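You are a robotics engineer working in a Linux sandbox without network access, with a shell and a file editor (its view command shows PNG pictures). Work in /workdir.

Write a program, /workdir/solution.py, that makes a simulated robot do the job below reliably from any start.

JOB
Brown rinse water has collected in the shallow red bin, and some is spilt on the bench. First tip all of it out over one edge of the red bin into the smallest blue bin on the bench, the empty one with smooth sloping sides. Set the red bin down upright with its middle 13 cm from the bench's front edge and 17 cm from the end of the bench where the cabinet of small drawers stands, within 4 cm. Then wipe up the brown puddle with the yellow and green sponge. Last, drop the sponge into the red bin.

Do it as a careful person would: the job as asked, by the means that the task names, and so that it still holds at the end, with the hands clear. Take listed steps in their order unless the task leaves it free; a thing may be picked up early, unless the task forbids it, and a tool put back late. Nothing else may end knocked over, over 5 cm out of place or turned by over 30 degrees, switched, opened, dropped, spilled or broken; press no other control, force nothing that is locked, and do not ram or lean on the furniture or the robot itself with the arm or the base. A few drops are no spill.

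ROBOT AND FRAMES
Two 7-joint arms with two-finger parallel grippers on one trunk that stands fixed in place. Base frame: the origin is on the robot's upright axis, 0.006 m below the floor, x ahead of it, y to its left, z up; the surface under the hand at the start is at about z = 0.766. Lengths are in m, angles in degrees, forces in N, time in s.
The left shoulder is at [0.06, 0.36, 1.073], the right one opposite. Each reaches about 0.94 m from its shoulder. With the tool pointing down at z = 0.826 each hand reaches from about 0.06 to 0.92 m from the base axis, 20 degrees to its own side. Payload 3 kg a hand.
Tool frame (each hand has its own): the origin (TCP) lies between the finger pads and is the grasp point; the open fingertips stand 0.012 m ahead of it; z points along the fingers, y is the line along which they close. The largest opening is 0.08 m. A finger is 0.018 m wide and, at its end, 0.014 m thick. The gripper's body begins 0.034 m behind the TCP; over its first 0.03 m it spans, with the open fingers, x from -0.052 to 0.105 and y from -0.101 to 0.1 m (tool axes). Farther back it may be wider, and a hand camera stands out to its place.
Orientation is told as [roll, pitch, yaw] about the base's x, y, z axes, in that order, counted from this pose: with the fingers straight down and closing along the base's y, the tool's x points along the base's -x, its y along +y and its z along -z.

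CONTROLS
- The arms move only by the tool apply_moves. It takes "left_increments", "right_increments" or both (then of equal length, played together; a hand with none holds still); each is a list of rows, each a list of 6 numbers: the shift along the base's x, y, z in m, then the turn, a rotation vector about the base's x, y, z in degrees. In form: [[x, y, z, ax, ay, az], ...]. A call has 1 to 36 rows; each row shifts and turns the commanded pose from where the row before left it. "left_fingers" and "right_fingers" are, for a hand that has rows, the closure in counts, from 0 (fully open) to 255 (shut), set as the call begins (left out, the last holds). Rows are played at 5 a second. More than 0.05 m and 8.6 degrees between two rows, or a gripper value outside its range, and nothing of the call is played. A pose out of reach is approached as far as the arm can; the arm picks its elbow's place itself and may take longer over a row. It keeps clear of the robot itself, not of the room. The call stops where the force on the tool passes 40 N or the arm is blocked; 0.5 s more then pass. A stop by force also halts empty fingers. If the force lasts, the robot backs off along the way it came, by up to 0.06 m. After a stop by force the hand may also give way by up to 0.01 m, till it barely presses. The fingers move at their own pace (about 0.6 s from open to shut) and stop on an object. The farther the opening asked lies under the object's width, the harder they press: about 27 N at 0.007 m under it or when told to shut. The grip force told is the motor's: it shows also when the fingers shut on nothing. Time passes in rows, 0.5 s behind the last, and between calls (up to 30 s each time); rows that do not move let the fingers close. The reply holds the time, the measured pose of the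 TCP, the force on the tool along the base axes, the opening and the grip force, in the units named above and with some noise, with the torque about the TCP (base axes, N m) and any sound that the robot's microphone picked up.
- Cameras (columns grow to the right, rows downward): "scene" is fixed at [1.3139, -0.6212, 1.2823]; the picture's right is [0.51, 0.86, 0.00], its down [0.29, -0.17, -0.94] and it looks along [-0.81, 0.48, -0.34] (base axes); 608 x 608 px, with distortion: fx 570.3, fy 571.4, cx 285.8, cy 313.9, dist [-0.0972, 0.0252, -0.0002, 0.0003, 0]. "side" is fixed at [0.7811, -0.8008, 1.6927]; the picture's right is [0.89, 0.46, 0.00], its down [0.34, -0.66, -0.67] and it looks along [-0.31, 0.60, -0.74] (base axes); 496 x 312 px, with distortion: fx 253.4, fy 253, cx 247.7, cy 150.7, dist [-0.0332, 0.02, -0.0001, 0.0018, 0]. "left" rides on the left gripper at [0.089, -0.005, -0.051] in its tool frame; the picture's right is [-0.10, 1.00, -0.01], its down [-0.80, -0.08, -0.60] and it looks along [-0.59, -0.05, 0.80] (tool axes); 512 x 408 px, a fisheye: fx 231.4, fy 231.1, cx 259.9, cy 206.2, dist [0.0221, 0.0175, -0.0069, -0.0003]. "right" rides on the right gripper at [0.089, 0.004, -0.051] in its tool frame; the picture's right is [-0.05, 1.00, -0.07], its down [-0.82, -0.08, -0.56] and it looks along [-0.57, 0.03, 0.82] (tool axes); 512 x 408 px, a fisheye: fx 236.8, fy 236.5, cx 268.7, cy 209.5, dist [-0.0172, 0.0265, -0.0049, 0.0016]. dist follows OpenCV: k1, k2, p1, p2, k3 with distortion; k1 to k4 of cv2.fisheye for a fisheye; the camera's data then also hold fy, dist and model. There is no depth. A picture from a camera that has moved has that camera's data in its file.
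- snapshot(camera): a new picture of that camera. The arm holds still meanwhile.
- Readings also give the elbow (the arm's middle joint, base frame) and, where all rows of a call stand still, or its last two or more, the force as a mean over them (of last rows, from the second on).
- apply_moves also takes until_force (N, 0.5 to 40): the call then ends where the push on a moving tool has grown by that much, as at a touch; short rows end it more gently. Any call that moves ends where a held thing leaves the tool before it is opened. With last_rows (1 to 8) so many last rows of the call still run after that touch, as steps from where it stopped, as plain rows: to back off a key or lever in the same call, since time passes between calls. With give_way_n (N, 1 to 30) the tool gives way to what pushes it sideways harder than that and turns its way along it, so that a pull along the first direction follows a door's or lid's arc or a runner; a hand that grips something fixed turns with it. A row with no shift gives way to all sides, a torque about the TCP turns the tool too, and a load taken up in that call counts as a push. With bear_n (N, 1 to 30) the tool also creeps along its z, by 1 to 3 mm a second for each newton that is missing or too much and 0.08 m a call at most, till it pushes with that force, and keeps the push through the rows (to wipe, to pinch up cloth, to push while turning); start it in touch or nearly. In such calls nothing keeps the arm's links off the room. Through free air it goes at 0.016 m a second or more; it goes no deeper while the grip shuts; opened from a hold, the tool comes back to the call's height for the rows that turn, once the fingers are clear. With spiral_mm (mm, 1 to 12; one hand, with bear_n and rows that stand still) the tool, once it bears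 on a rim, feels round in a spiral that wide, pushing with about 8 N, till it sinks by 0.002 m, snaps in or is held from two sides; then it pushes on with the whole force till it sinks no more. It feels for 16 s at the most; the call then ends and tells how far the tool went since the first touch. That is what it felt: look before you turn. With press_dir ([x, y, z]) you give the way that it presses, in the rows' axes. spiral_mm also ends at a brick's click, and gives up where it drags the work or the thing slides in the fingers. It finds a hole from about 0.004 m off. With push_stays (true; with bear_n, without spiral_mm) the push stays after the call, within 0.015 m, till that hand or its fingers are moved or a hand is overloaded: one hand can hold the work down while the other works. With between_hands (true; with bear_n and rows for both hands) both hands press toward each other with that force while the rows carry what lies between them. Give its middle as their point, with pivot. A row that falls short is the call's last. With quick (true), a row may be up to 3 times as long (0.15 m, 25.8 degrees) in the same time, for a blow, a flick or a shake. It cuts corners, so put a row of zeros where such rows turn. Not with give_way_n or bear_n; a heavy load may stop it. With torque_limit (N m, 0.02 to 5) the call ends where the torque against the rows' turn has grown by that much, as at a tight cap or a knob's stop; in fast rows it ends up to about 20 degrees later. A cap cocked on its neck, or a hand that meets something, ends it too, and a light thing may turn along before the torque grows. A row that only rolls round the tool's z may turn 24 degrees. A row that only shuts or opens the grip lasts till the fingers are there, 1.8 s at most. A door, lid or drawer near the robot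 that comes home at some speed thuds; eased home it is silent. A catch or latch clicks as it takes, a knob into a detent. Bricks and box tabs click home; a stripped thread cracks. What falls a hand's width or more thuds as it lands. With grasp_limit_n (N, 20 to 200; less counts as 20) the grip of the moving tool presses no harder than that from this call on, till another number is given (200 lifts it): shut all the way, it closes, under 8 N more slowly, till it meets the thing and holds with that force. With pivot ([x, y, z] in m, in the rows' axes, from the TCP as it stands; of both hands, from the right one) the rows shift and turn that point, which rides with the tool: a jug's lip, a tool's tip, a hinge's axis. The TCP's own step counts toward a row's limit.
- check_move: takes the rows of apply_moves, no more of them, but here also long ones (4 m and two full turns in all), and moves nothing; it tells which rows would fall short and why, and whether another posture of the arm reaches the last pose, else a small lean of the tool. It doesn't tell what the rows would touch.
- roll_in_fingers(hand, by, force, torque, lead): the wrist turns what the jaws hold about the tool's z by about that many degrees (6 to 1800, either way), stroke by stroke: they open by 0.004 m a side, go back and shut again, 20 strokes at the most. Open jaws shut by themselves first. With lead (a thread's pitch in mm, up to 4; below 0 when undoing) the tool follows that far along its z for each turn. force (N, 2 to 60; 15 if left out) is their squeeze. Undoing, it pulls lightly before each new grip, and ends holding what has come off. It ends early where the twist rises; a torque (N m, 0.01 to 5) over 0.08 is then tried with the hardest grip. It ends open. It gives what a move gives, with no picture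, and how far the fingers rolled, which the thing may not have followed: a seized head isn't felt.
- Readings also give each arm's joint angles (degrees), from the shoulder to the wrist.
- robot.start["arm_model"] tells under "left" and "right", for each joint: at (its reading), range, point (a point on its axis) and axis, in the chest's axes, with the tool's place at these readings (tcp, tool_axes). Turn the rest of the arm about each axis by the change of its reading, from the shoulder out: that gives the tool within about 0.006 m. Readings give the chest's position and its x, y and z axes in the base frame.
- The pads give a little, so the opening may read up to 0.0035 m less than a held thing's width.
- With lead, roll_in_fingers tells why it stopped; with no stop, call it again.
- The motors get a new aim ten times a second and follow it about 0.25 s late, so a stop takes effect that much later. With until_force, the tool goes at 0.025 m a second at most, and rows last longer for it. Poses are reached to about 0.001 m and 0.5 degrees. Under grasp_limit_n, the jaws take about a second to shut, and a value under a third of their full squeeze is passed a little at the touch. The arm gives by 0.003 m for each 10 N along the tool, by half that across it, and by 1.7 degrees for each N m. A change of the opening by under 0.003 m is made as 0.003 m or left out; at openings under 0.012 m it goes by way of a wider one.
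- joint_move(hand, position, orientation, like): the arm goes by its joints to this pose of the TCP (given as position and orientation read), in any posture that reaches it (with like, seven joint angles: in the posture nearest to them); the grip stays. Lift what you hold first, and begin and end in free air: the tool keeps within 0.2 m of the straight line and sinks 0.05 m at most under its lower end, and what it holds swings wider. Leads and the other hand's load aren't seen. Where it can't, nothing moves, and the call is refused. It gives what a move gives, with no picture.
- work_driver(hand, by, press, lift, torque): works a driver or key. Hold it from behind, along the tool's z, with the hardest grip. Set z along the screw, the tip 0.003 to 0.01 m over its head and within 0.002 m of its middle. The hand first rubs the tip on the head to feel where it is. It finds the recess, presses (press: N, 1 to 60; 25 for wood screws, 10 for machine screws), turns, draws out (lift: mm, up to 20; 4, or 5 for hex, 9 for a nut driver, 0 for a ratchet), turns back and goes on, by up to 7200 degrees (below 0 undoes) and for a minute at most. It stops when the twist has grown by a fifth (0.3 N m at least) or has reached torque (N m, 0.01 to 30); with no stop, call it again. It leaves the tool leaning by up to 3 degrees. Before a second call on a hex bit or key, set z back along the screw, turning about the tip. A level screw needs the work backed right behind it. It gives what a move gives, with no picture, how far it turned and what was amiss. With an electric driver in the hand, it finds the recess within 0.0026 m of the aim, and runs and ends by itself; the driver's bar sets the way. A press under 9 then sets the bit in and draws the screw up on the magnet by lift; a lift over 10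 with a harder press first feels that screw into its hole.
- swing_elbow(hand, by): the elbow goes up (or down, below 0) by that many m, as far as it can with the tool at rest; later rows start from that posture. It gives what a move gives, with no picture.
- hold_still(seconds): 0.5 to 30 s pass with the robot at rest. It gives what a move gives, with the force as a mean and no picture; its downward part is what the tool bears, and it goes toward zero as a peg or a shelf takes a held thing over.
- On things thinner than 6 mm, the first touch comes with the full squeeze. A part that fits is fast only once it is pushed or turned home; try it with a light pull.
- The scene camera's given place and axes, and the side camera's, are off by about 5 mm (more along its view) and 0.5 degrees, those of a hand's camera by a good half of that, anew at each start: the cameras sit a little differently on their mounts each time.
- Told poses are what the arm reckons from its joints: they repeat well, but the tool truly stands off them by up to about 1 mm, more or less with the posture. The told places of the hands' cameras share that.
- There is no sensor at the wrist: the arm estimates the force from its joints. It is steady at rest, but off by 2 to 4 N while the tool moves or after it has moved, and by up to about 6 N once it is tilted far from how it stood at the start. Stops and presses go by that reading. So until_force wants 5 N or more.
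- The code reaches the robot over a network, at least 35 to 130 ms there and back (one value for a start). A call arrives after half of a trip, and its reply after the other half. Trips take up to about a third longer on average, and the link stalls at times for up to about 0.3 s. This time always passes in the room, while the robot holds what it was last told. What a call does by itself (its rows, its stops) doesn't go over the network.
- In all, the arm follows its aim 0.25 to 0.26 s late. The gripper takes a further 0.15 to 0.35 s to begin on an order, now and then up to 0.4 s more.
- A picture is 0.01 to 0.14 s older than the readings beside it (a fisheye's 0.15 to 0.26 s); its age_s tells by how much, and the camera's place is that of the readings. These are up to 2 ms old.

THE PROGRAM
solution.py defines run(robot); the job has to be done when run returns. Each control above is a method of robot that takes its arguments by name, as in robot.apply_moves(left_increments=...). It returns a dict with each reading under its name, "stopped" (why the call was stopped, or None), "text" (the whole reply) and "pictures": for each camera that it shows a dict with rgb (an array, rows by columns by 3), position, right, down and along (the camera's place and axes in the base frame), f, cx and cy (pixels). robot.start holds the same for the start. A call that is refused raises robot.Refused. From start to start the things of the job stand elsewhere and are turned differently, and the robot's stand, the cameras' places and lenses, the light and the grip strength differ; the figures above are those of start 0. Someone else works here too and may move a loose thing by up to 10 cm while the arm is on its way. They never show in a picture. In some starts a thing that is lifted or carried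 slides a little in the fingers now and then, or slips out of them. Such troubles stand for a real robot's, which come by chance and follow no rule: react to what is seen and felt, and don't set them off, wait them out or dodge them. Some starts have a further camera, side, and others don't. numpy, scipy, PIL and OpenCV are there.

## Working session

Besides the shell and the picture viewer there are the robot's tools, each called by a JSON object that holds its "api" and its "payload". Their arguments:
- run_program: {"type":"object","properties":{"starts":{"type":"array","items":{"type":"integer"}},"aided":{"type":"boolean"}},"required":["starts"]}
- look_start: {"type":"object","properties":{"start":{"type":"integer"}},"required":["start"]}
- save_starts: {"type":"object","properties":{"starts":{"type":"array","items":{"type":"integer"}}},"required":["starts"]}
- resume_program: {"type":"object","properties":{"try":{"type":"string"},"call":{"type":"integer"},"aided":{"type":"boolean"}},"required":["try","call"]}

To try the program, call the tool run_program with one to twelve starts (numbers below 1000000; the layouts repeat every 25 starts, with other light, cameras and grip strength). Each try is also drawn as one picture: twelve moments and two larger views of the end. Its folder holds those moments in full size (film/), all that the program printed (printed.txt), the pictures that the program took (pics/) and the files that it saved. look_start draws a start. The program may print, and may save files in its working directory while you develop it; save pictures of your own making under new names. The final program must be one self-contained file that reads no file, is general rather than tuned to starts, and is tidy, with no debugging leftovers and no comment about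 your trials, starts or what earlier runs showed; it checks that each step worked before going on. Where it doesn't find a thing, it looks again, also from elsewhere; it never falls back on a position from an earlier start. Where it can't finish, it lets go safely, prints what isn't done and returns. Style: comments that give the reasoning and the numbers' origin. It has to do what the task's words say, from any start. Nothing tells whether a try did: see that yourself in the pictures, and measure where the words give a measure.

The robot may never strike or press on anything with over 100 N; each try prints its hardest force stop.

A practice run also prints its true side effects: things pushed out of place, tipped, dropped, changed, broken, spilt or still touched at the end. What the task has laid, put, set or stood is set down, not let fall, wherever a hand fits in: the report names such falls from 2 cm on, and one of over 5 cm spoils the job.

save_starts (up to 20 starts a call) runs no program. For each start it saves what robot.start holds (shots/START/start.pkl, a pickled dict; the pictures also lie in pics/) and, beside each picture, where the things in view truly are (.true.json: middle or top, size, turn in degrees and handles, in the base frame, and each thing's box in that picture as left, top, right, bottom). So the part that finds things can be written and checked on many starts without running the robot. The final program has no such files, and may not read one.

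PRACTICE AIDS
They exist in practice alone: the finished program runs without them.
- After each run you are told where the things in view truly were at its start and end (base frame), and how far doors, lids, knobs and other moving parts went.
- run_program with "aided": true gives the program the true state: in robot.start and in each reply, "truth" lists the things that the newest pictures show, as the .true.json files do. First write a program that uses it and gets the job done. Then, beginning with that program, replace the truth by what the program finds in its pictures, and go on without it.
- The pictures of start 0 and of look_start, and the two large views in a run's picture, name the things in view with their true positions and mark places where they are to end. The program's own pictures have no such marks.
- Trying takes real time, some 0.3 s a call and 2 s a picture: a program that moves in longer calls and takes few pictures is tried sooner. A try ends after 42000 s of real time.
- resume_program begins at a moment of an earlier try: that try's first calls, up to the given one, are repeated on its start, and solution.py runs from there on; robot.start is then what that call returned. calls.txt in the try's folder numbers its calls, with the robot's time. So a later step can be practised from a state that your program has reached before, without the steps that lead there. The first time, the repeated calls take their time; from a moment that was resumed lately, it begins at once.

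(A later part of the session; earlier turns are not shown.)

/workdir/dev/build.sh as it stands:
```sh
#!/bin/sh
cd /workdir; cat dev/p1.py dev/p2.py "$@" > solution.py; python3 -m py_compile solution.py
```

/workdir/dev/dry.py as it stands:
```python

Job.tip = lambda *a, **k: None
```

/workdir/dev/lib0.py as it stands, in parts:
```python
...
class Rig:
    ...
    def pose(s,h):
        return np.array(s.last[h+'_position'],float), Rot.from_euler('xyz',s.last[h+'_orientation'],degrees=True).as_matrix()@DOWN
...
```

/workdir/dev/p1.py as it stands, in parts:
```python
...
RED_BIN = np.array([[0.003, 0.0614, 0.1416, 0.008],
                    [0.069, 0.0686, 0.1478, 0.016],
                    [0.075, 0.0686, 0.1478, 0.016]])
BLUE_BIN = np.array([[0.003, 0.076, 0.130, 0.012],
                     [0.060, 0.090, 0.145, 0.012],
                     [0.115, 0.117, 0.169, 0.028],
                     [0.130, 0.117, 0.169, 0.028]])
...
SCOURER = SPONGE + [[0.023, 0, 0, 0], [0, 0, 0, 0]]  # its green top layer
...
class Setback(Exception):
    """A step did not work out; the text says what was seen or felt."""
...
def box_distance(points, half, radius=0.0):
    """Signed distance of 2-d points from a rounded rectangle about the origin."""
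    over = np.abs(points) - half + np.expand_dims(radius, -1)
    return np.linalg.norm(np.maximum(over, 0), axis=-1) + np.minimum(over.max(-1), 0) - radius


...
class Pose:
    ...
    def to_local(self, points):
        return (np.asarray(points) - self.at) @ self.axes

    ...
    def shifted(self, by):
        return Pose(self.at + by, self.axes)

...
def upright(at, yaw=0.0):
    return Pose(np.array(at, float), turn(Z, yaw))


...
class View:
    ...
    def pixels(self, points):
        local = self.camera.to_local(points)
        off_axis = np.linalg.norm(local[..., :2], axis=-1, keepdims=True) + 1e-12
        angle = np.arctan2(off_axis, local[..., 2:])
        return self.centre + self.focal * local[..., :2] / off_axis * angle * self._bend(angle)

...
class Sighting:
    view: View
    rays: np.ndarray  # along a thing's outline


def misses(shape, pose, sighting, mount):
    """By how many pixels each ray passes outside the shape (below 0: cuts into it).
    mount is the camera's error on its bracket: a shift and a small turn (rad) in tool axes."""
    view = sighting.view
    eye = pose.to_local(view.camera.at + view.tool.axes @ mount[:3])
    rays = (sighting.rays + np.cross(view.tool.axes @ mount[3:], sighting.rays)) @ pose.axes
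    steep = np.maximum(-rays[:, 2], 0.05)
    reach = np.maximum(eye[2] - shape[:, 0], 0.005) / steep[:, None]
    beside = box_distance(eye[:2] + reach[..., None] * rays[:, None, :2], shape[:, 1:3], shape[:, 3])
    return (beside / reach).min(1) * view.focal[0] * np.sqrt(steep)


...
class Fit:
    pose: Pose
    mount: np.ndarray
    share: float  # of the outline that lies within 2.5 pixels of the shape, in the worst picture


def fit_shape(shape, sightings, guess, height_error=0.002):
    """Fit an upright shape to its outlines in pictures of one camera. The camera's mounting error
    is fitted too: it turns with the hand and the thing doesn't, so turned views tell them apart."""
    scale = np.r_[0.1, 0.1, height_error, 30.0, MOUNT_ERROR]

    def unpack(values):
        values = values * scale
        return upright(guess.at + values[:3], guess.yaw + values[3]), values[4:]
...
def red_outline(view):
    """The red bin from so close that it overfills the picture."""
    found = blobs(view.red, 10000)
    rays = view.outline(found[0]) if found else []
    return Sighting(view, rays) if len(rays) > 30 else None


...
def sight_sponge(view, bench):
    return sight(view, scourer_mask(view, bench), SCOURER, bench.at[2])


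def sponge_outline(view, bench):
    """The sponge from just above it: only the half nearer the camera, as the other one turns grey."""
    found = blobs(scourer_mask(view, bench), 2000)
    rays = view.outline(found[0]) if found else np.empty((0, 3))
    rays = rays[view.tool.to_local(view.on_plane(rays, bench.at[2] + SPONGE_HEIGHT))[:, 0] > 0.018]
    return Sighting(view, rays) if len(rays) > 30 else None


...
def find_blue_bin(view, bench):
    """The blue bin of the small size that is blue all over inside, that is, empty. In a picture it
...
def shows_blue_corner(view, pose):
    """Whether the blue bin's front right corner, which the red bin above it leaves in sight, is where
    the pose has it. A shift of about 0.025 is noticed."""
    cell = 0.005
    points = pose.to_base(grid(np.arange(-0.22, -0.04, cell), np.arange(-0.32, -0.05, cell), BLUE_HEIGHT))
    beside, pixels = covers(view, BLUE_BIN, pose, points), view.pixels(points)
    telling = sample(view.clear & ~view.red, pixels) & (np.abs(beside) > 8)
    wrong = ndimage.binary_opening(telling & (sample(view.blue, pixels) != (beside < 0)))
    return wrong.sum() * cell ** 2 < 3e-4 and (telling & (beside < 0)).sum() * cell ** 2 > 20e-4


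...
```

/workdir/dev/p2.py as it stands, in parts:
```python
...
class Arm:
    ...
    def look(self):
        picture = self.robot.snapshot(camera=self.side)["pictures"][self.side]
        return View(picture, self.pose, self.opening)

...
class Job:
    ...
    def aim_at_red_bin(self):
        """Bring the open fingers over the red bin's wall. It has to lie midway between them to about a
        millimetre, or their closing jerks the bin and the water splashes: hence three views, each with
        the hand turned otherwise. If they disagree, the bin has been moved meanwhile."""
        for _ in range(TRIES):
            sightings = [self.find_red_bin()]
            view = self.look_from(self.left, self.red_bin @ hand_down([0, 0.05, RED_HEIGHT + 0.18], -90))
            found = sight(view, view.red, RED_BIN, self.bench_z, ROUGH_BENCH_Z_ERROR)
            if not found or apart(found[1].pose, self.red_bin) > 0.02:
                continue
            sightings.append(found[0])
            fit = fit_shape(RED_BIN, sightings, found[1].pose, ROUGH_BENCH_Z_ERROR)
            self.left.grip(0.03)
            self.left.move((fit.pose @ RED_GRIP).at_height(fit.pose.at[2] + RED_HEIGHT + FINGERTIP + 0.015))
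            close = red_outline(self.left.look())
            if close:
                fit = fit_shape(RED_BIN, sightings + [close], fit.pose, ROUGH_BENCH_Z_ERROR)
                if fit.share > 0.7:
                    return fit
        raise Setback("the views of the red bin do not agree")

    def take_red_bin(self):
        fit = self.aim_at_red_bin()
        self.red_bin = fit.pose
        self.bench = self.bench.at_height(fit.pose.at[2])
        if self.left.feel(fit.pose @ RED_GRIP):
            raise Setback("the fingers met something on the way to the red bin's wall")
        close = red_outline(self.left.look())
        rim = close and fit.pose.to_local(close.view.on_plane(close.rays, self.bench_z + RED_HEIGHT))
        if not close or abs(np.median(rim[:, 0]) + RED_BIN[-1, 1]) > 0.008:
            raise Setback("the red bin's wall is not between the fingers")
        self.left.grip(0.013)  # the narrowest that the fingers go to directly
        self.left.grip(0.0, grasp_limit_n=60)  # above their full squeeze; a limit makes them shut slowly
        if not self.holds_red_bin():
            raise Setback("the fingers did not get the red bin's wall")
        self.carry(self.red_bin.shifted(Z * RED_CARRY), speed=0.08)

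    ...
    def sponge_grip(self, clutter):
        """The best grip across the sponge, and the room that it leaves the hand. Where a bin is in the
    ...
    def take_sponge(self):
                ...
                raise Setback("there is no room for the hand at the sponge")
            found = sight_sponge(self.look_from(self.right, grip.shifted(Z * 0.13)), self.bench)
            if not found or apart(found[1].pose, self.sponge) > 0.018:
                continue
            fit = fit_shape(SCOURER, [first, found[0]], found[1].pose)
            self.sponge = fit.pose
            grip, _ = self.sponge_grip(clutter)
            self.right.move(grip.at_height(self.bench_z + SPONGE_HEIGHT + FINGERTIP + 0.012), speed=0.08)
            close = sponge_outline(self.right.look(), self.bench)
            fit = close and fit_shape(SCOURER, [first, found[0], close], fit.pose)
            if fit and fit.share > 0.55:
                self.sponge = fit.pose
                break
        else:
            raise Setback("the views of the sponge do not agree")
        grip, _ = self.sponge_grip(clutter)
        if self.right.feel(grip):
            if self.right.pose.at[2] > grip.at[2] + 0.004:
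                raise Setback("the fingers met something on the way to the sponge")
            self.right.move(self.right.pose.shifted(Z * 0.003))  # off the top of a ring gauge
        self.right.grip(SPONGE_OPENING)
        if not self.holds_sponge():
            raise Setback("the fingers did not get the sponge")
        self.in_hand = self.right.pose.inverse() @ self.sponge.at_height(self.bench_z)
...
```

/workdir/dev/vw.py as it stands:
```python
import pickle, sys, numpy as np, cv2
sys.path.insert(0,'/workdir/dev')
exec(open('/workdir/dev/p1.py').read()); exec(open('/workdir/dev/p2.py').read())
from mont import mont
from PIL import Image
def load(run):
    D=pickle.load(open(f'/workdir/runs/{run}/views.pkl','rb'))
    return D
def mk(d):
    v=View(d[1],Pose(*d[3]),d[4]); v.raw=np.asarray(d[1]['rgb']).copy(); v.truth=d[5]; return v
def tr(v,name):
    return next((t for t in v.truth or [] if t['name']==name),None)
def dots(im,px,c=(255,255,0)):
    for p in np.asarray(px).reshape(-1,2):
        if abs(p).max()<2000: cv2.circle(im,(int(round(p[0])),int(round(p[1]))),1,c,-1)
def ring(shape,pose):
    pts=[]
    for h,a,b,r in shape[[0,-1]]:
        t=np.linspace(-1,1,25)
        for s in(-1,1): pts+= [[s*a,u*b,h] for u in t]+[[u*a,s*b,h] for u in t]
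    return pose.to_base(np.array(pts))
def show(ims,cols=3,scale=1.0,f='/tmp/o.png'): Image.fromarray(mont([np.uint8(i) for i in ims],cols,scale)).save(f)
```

```bash
cd /workdir && python3 - <<'E'
s=open('dev/p1.py').read()
s=s.replace('''    rays: np.ndarray  # along a thing's outline


def misses(shape, pose, sighting, mount):
    """By how many pixels each ray passes outside the shape (below 0: cuts into it).
    mount is the camera's error on its bracket: a shift and a small turn (rad) in tool axes."""
    view = sighting.view
    eye = pose.to_local(view.camera.at + view.tool.axes @ mount[:3])
    rays = (sighting.rays + np.cross(view.tool.axes @ mount[3:], sighting.rays)) @ pose.axes
''','''    rays: np.ndarray  # along a thing's outline

    def seen_from(self, pose, mount):
        """The camera's place and the rays in that frame. mount is the camera's error on its bracket:
        a shift and a small turn (rad) in tool axes."""
        tool = self.view.tool.axes
        return (pose.to_local(self.view.camera.at + tool @ mount[:3]),
                (self.rays + np.cross(tool @ mount[3:], self.rays)) @ pose.axes)


def misses(shape, pose, sighting, mount):
    """By how many pixels each ray passes outside the shape (below 0: cuts into it)."""
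    eye, rays = sighting.seen_from(pose, mount)
''').replace("return (beside / reach).min(1) * view.focal[0]","return (beside / reach).min(1) * sighting.view.focal[0]")
s=s.replace('''in the worst picture
''','''in the worst picture

    def agrees(self, shape, sighting):
        """Whether a look from just above shows the thing's top edge within 8 mm of where it should be."""
        if sighting is None:
            return False
        eye, rays = sighting.seen_from(self.pose, self.mount)
        edge = eye + rays * (shape[-1, 0] - eye[2]) / np.minimum(rays[:, 2:], -0.05)
        return np.mean(np.abs(box_distance(edge[:, :2], shape[-1, 1:3], shape[-1, 3])) < 0.008) > 0.85
''')
open('dev/p1.py','w').write(s)
s=open('dev/p2.py').read()
a=s.index("            close = sponge_outline("); b=s.index("        else:\n            raise Setback(\"the views of the sponge")
s=s[:a]+'''            if fit.agrees(SCOURER, sponge_outline(self.right.look(), self.bench)):
                break
'''+s[b:]
s=s.replace('''do not agree")
        grip, _ = self.sponge_grip(clutter)
''','''do not agree")
''')
a=s.index("        close = red_outline(self.left.look())\n        rim"); b=s.index('            raise Setback("the red bin\'s wall is not between')
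s=s[:a]+"        if not fit.agrees(RED_BIN, red_outline(self.left.look())):\n"+s[b:]
open('dev/p2.py','w').write(s)
E
cat > /tmp/a.py <<'E'
exec(open('/workdir/dev/vw.py').read())
for run in ('009_start1','009_start4','009_start10'):
    D=load(run); t=tr(mk(D[1]),'packing bench front'); B=upright(t['top'],t['yaw']+90)@upright([-.13,.975,0]); n=0
    v=mk(D[7]); t=tr(v,'small blue parts bin'); P=find_blue_bin(mk(D[6]),B)
    print([(dx,dy,int(shows_blue_corner(v,P.shifted([dx/100,dy/100,0])))) for dx,dy in ((0,0),(1,0),(2,0),(3,0),(-1,0),(-2,0),(-3,0),(0,1),(0,2),(0,3),(0,4),(0,-1),(0,-2),(0,-3),(0,-4),(0,10),(0,-10))])
    for i,d in enumerate(D):
        if d[2]=='right' and d[3][0][2]<.84 and n<2:
            n+=1; v=[mk(x) for x in D[i-2:i+1]]
            a,b=sight_sponge(v[0],B),sight_sponge(v[1],B); c=sponge_outline(v[2],B)
            f=fit_shape(SCOURER,[a[0],b[0]],b[1].pose)
            print(run,i,[(dx,dy,int(Fit(f.pose@upright([dx/1000,dy/1000,0]),f.mount,1).agrees(SCOURER,c))) for dx,dy in ((0,0),(4,0),(-4,0),(10,0),(-10,0),(0,4),(0,-4),(0,12),(0,-12))])
ims=[]
for run in ('009_start1','009_start4','009_start10'):
    D=load(run); v=mk(D[7]); t=tr(v,'small blue parts bin'); P=upright(np.array(t['centre'])-[0,0,.064],t['yaw']+90); dots(v.raw,v.pixels(ring(BLUE_BIN,P))); ims.append(v.raw)
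D=load('009_start1'); ims+=[mk(D[i]).raw for i in (12,13,15)]
show(ims)
E
python3 /tmp/a.py; sh dev/build.sh dev/dbg.py dev/dry.py
```

```text
[(0, 0, 1), (1, 0, 1), (2, 0, 1), (3, 0, 0), (-1, 0, 1), (-2, 0, 1), (-3, 0, 1), (0, 1, 1), (0, 2, 1), (0, 3, 1), (0, 4, 0), (0, -1, 1), (0, -2, 1), (0, -3, 1), (0, -4, 1), (0, 10, 0), (0, -10, 0)]
009_start1 11 [(0, 0, 1), (4, 0, 1), (-4, 0, 1), (10, 0, 0), (-10, 0, 0), (0, 4, 1), (0, -4, 1), (0, 12, 0), (0, -12, 0)]
[(0, 0, 1), (1, 0, 1), (2, 0, 0), (3, 0, 0), (-1, 0, 1), (-2, 0, 1), (-3, 0, 1), (0, 1, 1), (0, 2, 1), (0, 3, 1), (0, 4, 0), (0, -1, 1), (0, -2, 1), (0, -3, 1), (0, -4, 1), (0, 10, 0), (0, -10, 0)]
009_start4 11 [(0, 0, 1), (4, 0, 1), (-4, 0, 1), (10, 0, 0), (-10, 0, 0), (0, 4, 1), (0, -4, 1), (0, 12, 0), (0, -12, 0)]
009_start4 14 [(0, 0, 1), (4, 0, 1), (-4, 0, 1), (10, 0, 0), (-10, 0, 1), (0, 4, 0), (0, -4, 1), (0, 12, 0), (0, -12, 1)]
[(0, 0, 1), (1, 0, 1), (2, 0, 1), (3, 0, 1), (-1, 0, 1), (-2, 0, 1), (-3, 0, 1), (0, 1, 1), (0, 2, 1), (0, 3, 1), (0, 4, 0), (0, -1, 1), (0, -2, 1), (0, -3, 1), (0, -4, 1), (0, 10, 0), (0, -10, 0)]
009_start10 11 [(0, 0, 1), (4, 0, 1), (-4, 0, 1), (10, 0, 0), (-10, 0, 0), (0, 4, 1), (0, -4, 1), (0, 12, 0), (0, -12, 0)]
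009_start10 14 [(0, 0, 1), (4, 0, 1), (-4, 0, 1), (10, 0, 0), (-10, 0, 0), (0, 4, 1), (0, -4, 1), (0, 12, 0), (0, -12, 0)]
```

View /tmp/o.png

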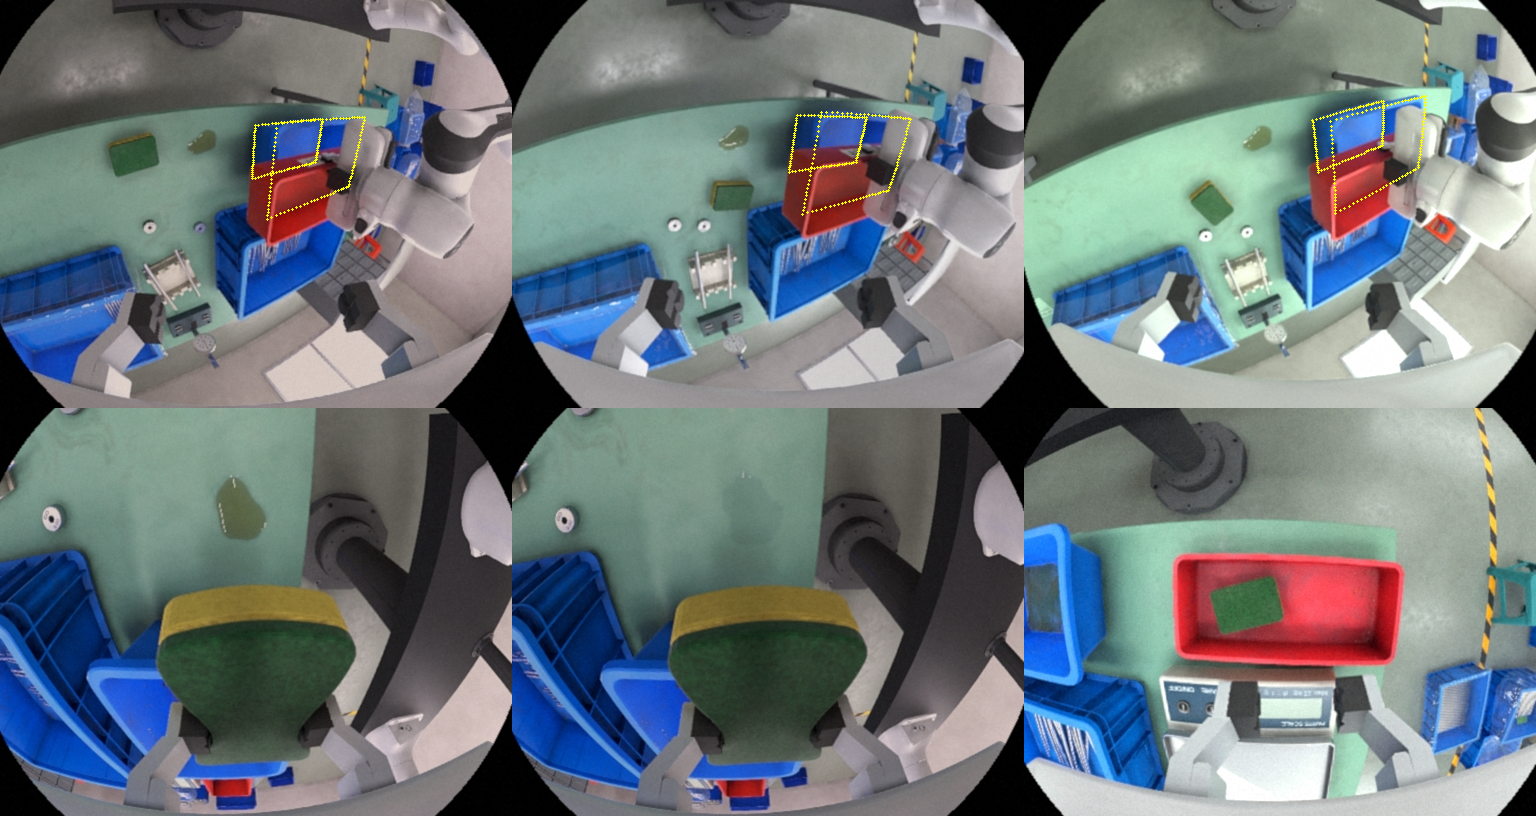

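```bash
cd /workdir && sed -i 's/(np.abs(beside) > 8)/(np.abs(beside) > 6)/' dev/p1.py && sh dev/build.sh dev/dbg.py dev/dry.py
```

```text
(no output)
```

{"api": "run_program", "payload": {"starts": [50,52,53,54,55,56,57,58,59,60,61,62], "aided": true}}

```text
start 50: the program ran to its end; ended at 114 s after 60 calls; force stops 0; side effects: none; picture: runs/010_start50/film.png
truly, at the start (base frame, m): red reject bin middle [0.555, 0.256, 0.806], turned 95.0 degrees; small blue parts bin middle [0.551, -0.086, 0.833], turned -92.0 degrees; packing bench front top [0.542, -0.449, 0.768], turned -93.0 degrees; sponge middle [0.619, -0.518, 0.785]; tare key middle [0.733, 0.241, 0.833], slid to -0.0 (shut 0.0, open 0.002); scale power key middle [0.733, 0.195, 0.833], slid to -0.0 (shut 0.0, open 0.002)
truly, at the end (base frame, m): red reject bin middle [0.581, 0.356, 0.806], turned 87.0 degrees; small blue parts bin middle [0.551, -0.086, 0.833], turned -92.0 degrees; packing bench front top [0.542, -0.449, 0.768], turned -93.0 degrees; sponge middle [0.585, 0.298, 0.789]; ring gauge middle [0.689, -0.441, 0.775], turned -137.0 degrees; scale power key middle [0.733, 0.195, 0.833], slid to -0.0 (shut 0.0, open 0.002); no-go ring gauge middle [0.687, -0.554, 0.775], turned -126.0 degrees; parts scale middle [0.836, 0.29, 0.813], turned -91.0 degrees; steel shaft middle [0.845, -0.275, 0.787], turned -10.0 degrees; steel shaft middle [0.871, -0.295, 0.787], turned -8.0 degrees; steel shaft middle [0.855, -0.194, 0.791], turned 0.0 degrees; steel shaft middle [0.876, -0.256, 0.787], turned -3.0 degrees; steel shaft middle [0.879, -0.24, 0.787], turned -5.0 degrees
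truly, parts that move: tare key slides from 0 (shut) to 2 (open) mm: -0 at the start, -0 to -0 on the way, -0 at the end; scale power key slides from 0 (shut) to 2 (open) mm: -0 at the start, -0 to -0 on the way, -0 at the end
True True True True

start 52: the program ran to its end; ended at 110 s after 62 calls; force stops 0; side effects: none; picture: runs/010_start52/film.png
truly, at the start (base frame, m): red reject bin middle [0.621, 0.373, 0.802], turned 113.0 degrees; small blue parts bin middle [0.616, -0.058, 0.829], turned -95.0 degrees; packing bench front top [0.608, -0.42, 0.764], turned -92.0 degrees; sponge middle [0.603, -0.562, 0.78]
truly, at the end (base frame, m): red reject bin middle [0.639, 0.387, 0.802], turned 88.0 degrees; small blue parts bin middle [0.616, -0.058, 0.829], turned -95.0 degrees; packing bench front top [0.608, -0.42, 0.764], turned -92.0 degrees; sponge middle [0.641, 0.342, 0.784]; ring gauge middle [0.726, -0.402, 0.771], turned -95.0 degrees; tare key middle [0.824, 0.267, 0.828], slid to -0.0 (shut 0.0, open 0.002); scale power key middle [0.834, 0.223, 0.828], slid to -0.0 (shut 0.0, open 0.002); no-go ring gauge middle [0.776, -0.525, 0.771], turned -143.0 degrees; parts scale middle [0.912, 0.339, 0.809], turned -77.0 degrees; steel shaft middle [0.909, -0.242, 0.783], turned -9.0 degrees; steel shaft middle [0.935, -0.262, 0.783], turned -7.0 degrees; steel shaft middle [0.918, -0.16, 0.787], turned 1.0 degrees; steel shaft middle [0.939, -0.222, 0.783], turned -2.0 degrees; steel shaft middle [0.943, -0.206, 0.783], turned -4.0 degrees
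truly, parts that move: tare key slides from 0 (shut) to 2 (open) mm: -0 at the start, -0 to -0 on the way, -0 at the end; scale power key slides from 0 (shut) to 2 (open) mm: -0 at the start, -0 to -0 on the way, -0 at the end
True True True True

start 53: the program ran to its end; ended at 138 s after 77 calls; force stops 0; side effects: none; picture: runs/010_start53/film.png
truly, at the start (base frame, m): red reject bin middle [0.528, 0.437, 0.803], turned -75.0 degrees; small blue parts bin middle [0.524, 0.026, 0.83], turned -79.0 degrees; packing bench front top [0.574, -0.374, 0.766], turned -85.0 degrees; sponge middle [0.558, -0.536, 0.782]; tare key middle [0.702, 0.35, 0.83], slid to -0.0 (shut 0.0, open 0.002); scale power key middle [0.712, 0.305, 0.83], slid to -0.0 (shut 0.0, open 0.002)
truly, at the end (base frame, m): red reject bin middle [0.501, 0.43, 0.803], turned -85.0 degrees; small blue parts bin middle [0.524, 0.026, 0.83], turned -79.0 degrees; packing bench front top [0.574, -0.374, 0.766], turned -85.0 degrees; sponge middle [0.509, 0.377, 0.786]; no-go ring gauge middle [0.707, -0.389, 0.772], turned -122.0 degrees; tare key middle [0.702, 0.35, 0.83], slid to -0.0 (shut 0.0, open 0.002); scale power key middle [0.712, 0.305, 0.83], slid to -0.0 (shut 0.0, open 0.002); ring gauge middle [0.783, -0.304, 0.772], turned -80.0 degrees; parts scale middle [0.79, 0.422, 0.81], turned -77.0 degrees; steel shaft middle [0.85, -0.16, 0.784], turned -2.0 degrees; steel shaft middle [0.879, -0.176, 0.784], turned 0.0 degrees; steel shaft middle [0.849, -0.077, 0.788], turned 8.0 degrees; steel shaft middle [0.878, -0.136, 0.784], turned 5.0 degrees; steel shaft middle [0.879, -0.12, 0.784], turned 3.0 degrees
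truly, parts that move: tare key slides from 0 (shut) to 2 (open) mm: -0 at the start, -0 to -0 on the way, -0 at the end; scale power key slides from 0 (shut) to 2 (open) mm: -0 at the start, -0 to -0 on the way, -0 at the end
True True True True

start 54: the program ran to its end; ended at 110 s after 60 calls; force stops 0; side effects: none; picture: runs/010_start54/film.png
truly, at the start (base frame, m): red reject bin middle [0.562, 0.344, 0.801], turned -60.0 degrees; small blue parts bin middle [0.542, -0.114, 0.829], turned -98.0 degrees; packing bench front top [0.514, -0.468, 0.764], turned -95.0 degrees; sponge middle [0.607, -0.419, 0.78]; blue shaft crate middle [0.862, -0.173, 0.844], turned -95.0 degrees; steel shaft middle [0.838, -0.227, 0.786], turned -2.0 degrees
truly, at the end (base frame, m): red reject bin middle [0.593, 0.332, 0.801], turned -96.0 degrees; small blue parts bin middle [0.542, -0.114, 0.829], turned -98.0 degrees; packing bench front top [0.514, -0.468, 0.764], turned -95.0 degrees; sponge middle [0.592, 0.269, 0.784]; tare key middle [0.776, 0.225, 0.828], slid to -0.0 (shut 0.0, open 0.002); ring gauge middle [0.669, -0.5, 0.771], turned -125.0 degrees; scale power key middle [0.774, 0.179, 0.828], slid to -0.0 (shut 0.0, open 0.002); no-go ring gauge middle [0.637, -0.569, 0.771], turned -143.0 degrees; parts scale middle [0.881, 0.27, 0.809], turned -93.0 degrees; steel shaft middle [0.825, -0.309, 0.782], turned -12.0 degrees; steel shaft middle [0.85, -0.33, 0.782], turned -11.0 degrees; steel shaft middle [0.838, -0.227, 0.786], turned -2.0 degrees; steel shaft middle [0.856, -0.291, 0.782], turned -5.0 degrees; steel shaft middle [0.853, -0.471, 0.796], turned -9.0 degrees; steel shaft middle [0.86, -0.275, 0.782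], turned -8.0 degrees; steel shaft middle [0.869, -0.26, 0.787], turned -7.0 degrees
truly, parts that move: tare key slides from 0 (shut) to 2 (open) mm: -0 at the start, -0 to -0 on the way, -0 at the end; scale power key slides from 0 (shut) to 2 (open) mm: -0 at the start, -0 to -0 on the way, -0 at the end
True True True True

start 55: the program ran to its end; ended at 111 s after 61 calls; force stops 0; side effects: none; picture: runs/010_start55/film.png
truly, at the start (base frame, m): red reject bin middle [0.554, 0.392, 0.801], turned 118.0 degrees; small blue parts bin middle [0.561, -0.04, 0.828], turned -91.0 degrees; packing bench front top [0.546, -0.404, 0.763], turned -92.0 degrees; sponge middle [0.557, -0.58, 0.779]
truly, at the end (base frame, m): red reject bin middle [0.585, 0.397, 0.801], turned 87.0 degrees; small blue parts bin middle [0.561, -0.04, 0.828], turned -91.0 degrees; packing bench front top [0.546, -0.404, 0.763], turned -92.0 degrees; sponge middle [0.584, 0.335, 0.783]; ring gauge middle [0.678, -0.364, 0.77], turned -119.0 degrees; no-go ring gauge middle [0.69, -0.436, 0.77], turned -55.0 degrees; tare key middle [0.782, 0.294, 0.827], slid to -0.0 (shut 0.0, open 0.002); scale power key middle [0.797, 0.25, 0.827], slid to -0.0 (shut 0.0, open 0.002); parts scale middle [0.862, 0.374, 0.808], turned -71.0 degrees; steel shaft middle [0.849, -0.229, 0.782], turned -10.0 degrees; steel shaft middle [0.875, -0.249, 0.782], turned -8.0 degrees; steel shaft middle [0.859, -0.147, 0.786], turned 1.0 degrees; steel shaft middle [0.88, -0.209, 0.782], turned -3.0 degrees; steel shaft middle [0.883, -0.193, 0.782], turned -5.0 degrees; steel shaft middle [0.891, -0.178, 0.787], turned -4.0 degrees
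truly, parts that move: tare key slides from 0 (shut) to 2 (open) mm: -0 at the start, -0 to -0 on the way, -0 at the end; scale power key slides from 0 (shut) to 2 (open) mm: -0 at the start, -0 to -0 on the way, -0 at the end
True True True True

start 56: the program ran to its end; ended at 115 s after 63 calls; force stops 0; side effects: none; picture: runs/010_start56/film.png
truly, at the start (base frame, m): red reject bin middle [0.6, 0.359, 0.805], turned -89.0 degrees; small blue parts bin middle [0.587, -0.107, 0.832], turned -101.0 degrees; packing bench front top [0.55, -0.464, 0.767], turned -97.0 degrees; sponge middle [0.48, -0.585, 0.783]
truly, at the end (base frame, m): red reject bin middle [0.643, 0.338, 0.805], turned -96.0 degrees; small blue parts bin middle [0.587, -0.107, 0.832], turned -101.0 degrees; packing bench front top [0.55, -0.464, 0.767], turned -97.0 degrees; sponge middle [0.638, 0.275, 0.787]; scale power key middle [0.788, 0.261, 0.831], slid to -0.0 (shut 0.0, open 0.002); tare key middle [0.809, 0.302, 0.831], slid to -0.0 (shut 0.0, open 0.002); ring gauge middle [0.702, -0.452, 0.774], turned -100.0 degrees; no-go ring gauge middle [0.735, -0.587, 0.774], turned -101.0 degrees; parts scale middle [0.923, 0.299, 0.812], turned -117.0 degrees; steel shaft middle [0.865, -0.312, 0.786], turned -14.0 degrees; steel shaft middle [0.889, -0.334, 0.786], turned -12.0 degrees; steel shaft middle [0.881, -0.231, 0.79], turned -4.0 degrees; steel shaft middle [0.897, -0.295, 0.786], turned -7.0 degrees; steel shaft middle [0.901, -0.279, 0.786], turned -9.0 degrees; steel shaft middle [0.91, -0.265, 0.791], turned -8.0 degrees
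truly, parts that move: tare key slides from 0 (shut) to 2 (open) mm: -0 at the start, -0 to -0 on the way, -0 at the end; scale power key slides from 0 (shut) to 2 (open) mm: -0 at the start, -0 to -0 on the way, -0 at the end
True True True True

start 57: the program ran to its end; ended at 110 s after 61 calls; force stops 0; side effects: none; picture: runs/010_start57/film.png
truly, at the start (base frame, m): red reject bin middle [0.493, 0.32, 0.795], turned -110.0 degrees; small blue parts bin middle [0.542, -0.029, 0.822], turned -91.0 degrees; packing bench front top [0.558, -0.379, 0.757], turned -87.0 degrees; sponge middle [0.493, -0.455, 0.774]; tare key middle [0.721, 0.334, 0.821], slid to -0.0 (shut 0.0, open 0.002); scale power key middle [0.719, 0.288, 0.821], slid to -0.0 (shut 0.0, open 0.002)
truly, at the end (base frame, m): red reject bin middle [0.518, 0.425, 0.795], turned -87.0 degrees; small blue parts bin middle [0.542, -0.029, 0.822], turned -91.0 degrees; packing bench front top [0.558, -0.379, 0.757], turned -87.0 degrees; sponge middle [0.521, 0.365, 0.778]; tare key middle [0.721, 0.334, 0.821], slid to -0.0 (shut 0.0, open 0.002); no-go ring gauge middle [0.709, -0.421, 0.764], turned -101.0 degrees; scale power key middle [0.719, 0.288, 0.821], slid to -0.0 (shut 0.0, open 0.002); ring gauge middle [0.751, -0.36, 0.764], turned -130.0 degrees; steel shaft middle [0.843, -0.176, 0.776], turned -4.0 degrees; parts scale middle [0.825, 0.379, 0.802], turned -93.0 degrees; steel shaft middle [0.871, -0.194, 0.776], turned -2.0 degrees; steel shaft middle [0.845, -0.094, 0.78], turned 6.0 degrees; steel shaft middle [0.872, -0.154, 0.776], turned 3.0 degrees
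truly, parts that move: tare key slides from 0 (shut) to 2 (open) mm: -0 at the start, -0 to -0 on the way, -0 at the end; scale power key slides from 0 (shut) to 2 (open) mm: -0 at the start, -0 to -0 on the way, -0 at the end
True True True True

start 58: the program ran to its end; ended at 113 s after 61 calls; force stops 0; side effects: none; picture: runs/010_start58/film.png
truly, at the start (base frame, m): red reject bin middle [0.574, 0.369, 0.801], turned -81.0 degrees; small blue parts bin middle [0.528, -0.074, 0.829], turned -88.0 degrees; packing bench front top [0.51, -0.423, 0.764], turned -93.0 degrees; sponge middle [0.456, -0.494, 0.78]; blue shaft crate middle [0.844, -0.112, 0.844], turned -93.0 degrees
truly, at the end (base frame, m): red reject bin middle [0.551, 0.378, 0.801], turned -93.0 degrees; small blue parts bin middle [0.528, -0.074, 0.829], turned -88.0 degrees; packing bench front top [0.51, -0.423, 0.764], turned -93.0 degrees; sponge middle [0.559, 0.317, 0.784]; ring gauge middle [0.63, -0.371, 0.771], turned -99.0 degrees; tare key middle [0.755, 0.277, 0.828], slid to -0.0 (shut 0.0, open 0.002); scale power key middle [0.747, 0.231, 0.828], slid to -0.0 (shut 0.0, open 0.002); no-go ring gauge middle [0.719, -0.543, 0.771], turned -74.0 degrees; steel shaft middle [0.814, -0.249, 0.782], turned -10.0 degrees; parts scale middle [0.864, 0.309, 0.809], turned -100.0 degrees; steel shaft middle [0.84, -0.269, 0.782], turned -8.0 degrees; steel shaft middle [0.824, -0.168, 0.787], turned 0.0 degrees; steel shaft middle [0.845, -0.23, 0.782], turned -3.0 degrees; steel shaft middle [0.848, -0.214, 0.782], turned -5.0 degrees
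truly, parts that move: tare key slides from 0 (shut) to 2 (open) mm: -0 at the start, -0 to -0 on the way, -0 at the end; scale power key slides from 0 (shut) to 2 (open) mm: -0 at the start, -0 to -0 on the way, -0 at the end
wipe: the right hand stopped in row 1 (right hand): the held thing left the tool; the commanded pose is now the measured one
True True True True

start 59: the program ran to its end; ended at 114 s after 61 calls; force stops 0; side effects: none; picture: runs/010_start59/film.png
truly, at the start (base frame, m): red reject bin middle [0.563, 0.344, 0.796], turned 110.0 degrees; small blue parts bin middle [0.581, -0.071, 0.823], turned -90.0 degrees; packing bench front top [0.563, -0.428, 0.759], turned -93.0 degrees; sponge middle [0.594, -0.538, 0.775]
truly, at the end (base frame, m): red reject bin middle [0.614, 0.375, 0.796], turned 87.0 degrees; small blue parts bin middle [0.581, -0.071, 0.823], turned -90.0 degrees; packing bench front top [0.563, -0.428, 0.759], turned -93.0 degrees; sponge middle [0.614, 0.314, 0.779]; ring gauge middle [0.694, -0.404, 0.765], turned -92.0 degrees; tare key middle [0.77, 0.264, 0.823], slid to -0.0 (shut 0.0, open 0.002); no-go ring gauge middle [0.722, -0.455, 0.765], turned -100.0 degrees; scale power key middle [0.78, 0.219, 0.823], slid to -0.0 (shut 0.0, open 0.002); parts scale middle [0.859, 0.335, 0.803], turned -77.0 degrees; steel shaft middle [0.868, -0.257, 0.777], turned -10.0 degrees; steel shaft middle [0.894, -0.278, 0.777], turned -9.0 degrees; steel shaft middle [0.879, -0.176, 0.781], turned 0.0 degrees; steel shaft middle [0.899, -0.238, 0.777], turned -3.0 degrees; steel shaft middle [0.902, -0.223, 0.777], turned -6.0 degrees
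truly, parts that move: tare key slides from 0 (shut) to 2 (open) mm: -0 at the start, -0 to -0 on the way, -0 at the end; scale power key slides from 0 (shut) to 2 (open) mm: -0 at the start, -0 to -0 on the way, -0 at the end
True True True True

start 60: the program ran to its end; ended at 106 s after 63 calls; force stops 0; side effects: none; picture: runs/010_start60/film.png
truly, at the start (base frame, m): red reject bin middle [0.593, 0.371, 0.79], turned 96.0 degrees; small blue parts bin middle [0.601, 0.008, 0.818], turned -79.0 degrees; packing bench front top [0.638, -0.346, 0.753], turned -85.0 degrees; sponge middle [0.713, -0.406, 0.769]
truly, at the end (base frame, m): red reject bin middle [0.572, 0.453, 0.79], turned 95.0 degrees; small blue parts bin middle [0.601, 0.008, 0.818], turned -79.0 degrees; packing bench front top [0.638, -0.346, 0.753], turned -85.0 degrees; sponge middle [0.577, 0.414, 0.773]; scale power key middle [0.748, 0.376, 0.817], slid to -0.0 (shut 0.0, open 0.002); tare key middle [0.761, 0.42, 0.817], slid to -0.0 (shut 0.0, open 0.002); ring gauge middle [0.831, -0.326, 0.76], turned -75.0 degrees; no-go ring gauge middle [0.803, -0.437, 0.76], turned -70.0 degrees; parts scale middle [0.873, 0.439, 0.798], turned -107.0 degrees; steel shaft middle [0.915, -0.133, 0.771], turned -2.0 degrees; steel shaft middle [0.943, -0.149, 0.771], turned 0.0 degrees; steel shaft middle [0.914, -0.05, 0.776], turned 8.0 degrees; steel shaft middle [0.943, -0.109, 0.771], turned 5.0 degrees; steel shaft middle [0.944, -0.093, 0.771], turned 3.0 degrees; steel shaft middle [0.95, -0.077, 0.777], turned 4.0 degrees
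truly, parts that move: scale power key slides from 0 (shut) to 2 (open) mm: -0 at the start, -0 to -0 on the way, -0 at the end; tare key slides from 0 (shut) to 2 (open) mm: -0 at the start, -0 to -0 on the way, -0 at the end
True True True True

start 61: the program ran to its end; ended at 114 s after 64 calls; force stops 0; side effects: none; picture: runs/010_start61/film.png
truly, at the start (base frame, m): red reject bin middle [0.608, 0.42, 0.801], turned -91.0 degrees; small blue parts bin middle [0.614, 0.006, 0.828], turned 95.0 degrees; packing bench front top [0.633, -0.399, 0.763], turned -89.0 degrees; sponge middle [0.708, -0.51, 0.779]; tare key middle [0.777, 0.305, 0.827], slid to -0.0 (shut 0.0, open 0.002); scale power key middle [0.78, 0.259, 0.827], slid to -0.0 (shut 0.0, open 0.002)
truly, at the end (base frame, m): red reject bin middle [0.615, 0.406, 0.801], turned -89.0 degrees; small blue parts bin middle [0.614, 0.006, 0.828], turned 95.0 degrees; packing bench front top [0.633, -0.399, 0.763], turned -89.0 degrees; sponge middle [0.619, 0.348, 0.783]; tare key middle [0.777, 0.305, 0.827], slid to -0.0 (shut 0.0, open 0.002); ring gauge middle [0.783, -0.388, 0.77], turned -40.0 degrees; scale power key middle [0.78, 0.259, 0.827], slid to -0.0 (shut 0.0, open 0.002); parts scale middle [0.877, 0.36, 0.808], turned -87.0 degrees; no-go ring gauge middle [0.86, -0.456, 0.77], turned -43.0 degrees; steel shaft middle [0.923, -0.204, 0.782], turned -6.0 degrees; steel shaft middle [0.95, -0.222, 0.782], turned -4.0 degrees; steel shaft middle [0.927, -0.122, 0.786], turned 4.0 degrees; steel shaft middle [0.952, -0.183, 0.782], turned 1.0 degrees; steel shaft middle [0.955, -0.167, 0.782], turned -1.0 degrees; steel shaft middle [0.961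, -0.151, 0.787], turned 0.0 degrees
truly, parts that move: tare key slides from 0 (shut) to 2 (open) mm: -0 at the start, -0 to -0 on the way, -0 at the end; scale power key slides from 0 (shut) to 2 (open) mm: -0 at the start, -0 to -0 on the way, -0 at the end
True True True True

start 62: the program ran to its end; ended at 113 s after 61 calls; force stops 0; side effects: none; picture: runs/010_start62/film.png
truly, at the start (base frame, m): red reject bin middle [0.575, 0.393, 0.796], turned 83.0 degrees; small blue parts bin middle [0.534, -0.039, 0.824], turned -90.0 degrees; packing bench front top [0.522, -0.39, 0.759], turned -92.0 degrees; sponge middle [0.56, -0.467, 0.775]; scale power key middle [0.741, 0.31, 0.823], slid to -0.0 (shut 0.0, open 0.002); tare key middle [0.75, 0.355, 0.823], slid to -0.0 (shut 0.0, open 0.002)
truly, at the end (base frame, m): red reject bin middle [0.553, 0.414, 0.796], turned 88.0 degrees; small blue parts bin middle [0.534, -0.039, 0.824], turned -90.0 degrees; packing bench front top [0.522, -0.39, 0.759], turned -92.0 degrees; sponge middle [0.553, 0.354, 0.779]; ring gauge middle [0.659, -0.345, 0.766], turned -122.0 degrees; tare key middle [0.75, 0.355, 0.823], slid to -0.0 (shut 0.0, open 0.002); scale power key middle [0.741, 0.31, 0.823], slid to -0.0 (shut 0.0, open 0.002); no-go ring gauge middle [0.674, -0.508, 0.766], turned -62.0 degrees; steel shaft middle [0.823, -0.212, 0.777], turned -9.0 degrees; parts scale middle [0.859, 0.385, 0.804], turned -100.0 degrees; steel shaft middle [0.849, -0.232, 0.777], turned -7.0 degrees; steel shaft middle [0.832, -0.13, 0.782], turned 1.0 degrees; steel shaft middle [0.853, -0.192, 0.777], turned -2.0 degrees; steel shaft middle [0.856, -0.177, 0.777], turned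 -4.0 degrees
truly, parts that move: scale power key slides from 0 (shut) to 2 (open) mm: -0 at the start, -0 to -0 on the way, -0 at the end; tare key slides from 0 (shut) to 2 (open) mm: -0 at the start, -0 to -0 on the way, -0 at the end
True True True True
```

```bash
cd /workdir; grep real runs/010_*/log.txt | tr '\n' ' '; echo; grep -B4 -A12 "held thing left" runs/010_start58/log.txt | cut -c1-170; echo; grep -n "find_brown" runs/010_start53/log.txt | cut -c1-200; grep -h EXTRA runs/010_*/log.txt | sed 's/\[.*EXTRA//' | cut -c1-220
```

```text
runs/010_start50/log.txt:real 1275 runs/010_start52/log.txt:real 4439 runs/010_start53/log.txt:real 5529 runs/010_start54/log.txt:real 1260 runs/010_start55/log.txt:real 4543 runs/010_start56/log.txt:real 1260 runs/010_start57/log.txt:real 1186 runs/010_start58/log.txt:real 1191 runs/010_start59/log.txt:real 4508 runs/010_start60/log.txt:real 1211 runs/010_start61/log.txt:real 1243 runs/010_start62/log.txt:real 1203 
34 t=63.1 wipe>takeS r [0.4575, -0.4956, 0.8221] [0.0, -0.2, 57.7] F [-2.2, -0.7, 1.5] w 0.0799 g 0.0 q [3, 11, -19, 152, 12, 18, -85]  
35 wipe>takeS snap right view 11
36 t=64.9 wipe>takeS r [0.4578, -0.4954, 0.7956] [-0.2, 0.2, 57.7] F [0.0, 0.7, -0.2] w 0.0799 g 0.0 q [0, 16, -16, 151, 16, 14, -88]  
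37 t=66.3 wipe>takeS r [0.4581, -0.4952, 0.7967] [0.1, 0.4, 57.7] F [0.7, -0.1, 2.5] w 0.0302 g 9.3 q [1, 16, -16, 151, 16, 15, -88]  
38 t=67.1 wipe>takeS r [0.458, -0.4953, 0.7982] [0.1, 0.3, 57.6] F [-0.3, 0.8, 0.1] w 0.0383 g 6.2 q [1, 16, -16, 151, 16, 15, -88] STOP stopped in row 1 (right hand): th
39 t=69.7 make_safe r [0.4577, -0.4957, 0.9875] [0.1, 0.4, 57.6] F [1.1, -0.4, 0.2] w 0.0374 g 6.0 q [3, -16, -22, 148, -9, 47, -70]  
40 t=71.8 wipe>look_pastS r [0.4666, -0.3111, 0.9878] [0.0, 0.0, 87.4] F [0.6, -1.1, -0.2] w 0.0374 g 5.8 q [18, -17, -11, 150, -4, 47, -77]  
41 wipe>look_pastS snap right view 12
      TRUE sponge [0.466, -0.311, 0.969] None None
42 t=72.8 wipe>wipe_over r [0.5345, -0.3539, 0.9873] [0.2, -0.1, 87.4] F [0.0, 0.0, 1.0] w 0.0374 g 5.7 q [16, -6, -15, 139, -2, 47, -85]  
43 t=75.0 wipe>wipe_over r [0.5349, -0.3521, 0.8125] [-0.3, 0.0, 86.9] F [-0.9, -1.8, 2.2] w 0.0374 g 5.4 q [13, 18, -11, 142, 10, 20, -93]  
44 t=76.5 wipe>wipe_over r [0.5354, -0.3518, 0.7942] [0.1, -0.1, 87.5] F [0.4, -0.6, 4.5] w 0.0378 g 6.8 q [14, 21, -11, 141, 13, 19, -96]  
45 t=81.9 wipe>wipe_over r [0.4428, -0.3564, 0.7911] [-0.6, -0.1, 86.9] F [4.1, -0.9, 5.1] w 0.0378 g 7.0 q [12, 13, -8, 158, 12, 9, -95]  
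46 t=87.2 wipe>wipe_over r [0.5044, -0.3438, 0.7907] [0.0, -0.1, 86.9] F [-4.1, 0.1, 7.0] w 0.038 g 6.6 q [14, 19, -9, 146, 12, 16, -94]  
47 t=88.4 wipe>wipe_over r [0.5046, -0.3438, 0.8196] [-0.2, -0.1, 86.9] F [-1.4, 1.1, -0.6] w 0.0374 g 5.9 q [15, 14, -12, 148, 8, 19, -91]  
48 t=90.3 wipe>look_pastS r [0.4671, -0.3117, 0.9875] [0.1, -0.1, 87.4] F [0.2, 0.3, 0.5] w 0.0373 g 5.3 q [20, -17, -14, 150, -6, 47, -76]  
49 wipe>look_pastS snap right view 13

51:    find_brown [(694, [0.052, -0.945], [0.106, -0.875])]
73:    find_brown [(17, [0.074, -0.852], [0.086, -0.848])]
81:    find_brown [(44, [0.07, -0.852], [0.1, -0.848])]
90:    find_brown []
```

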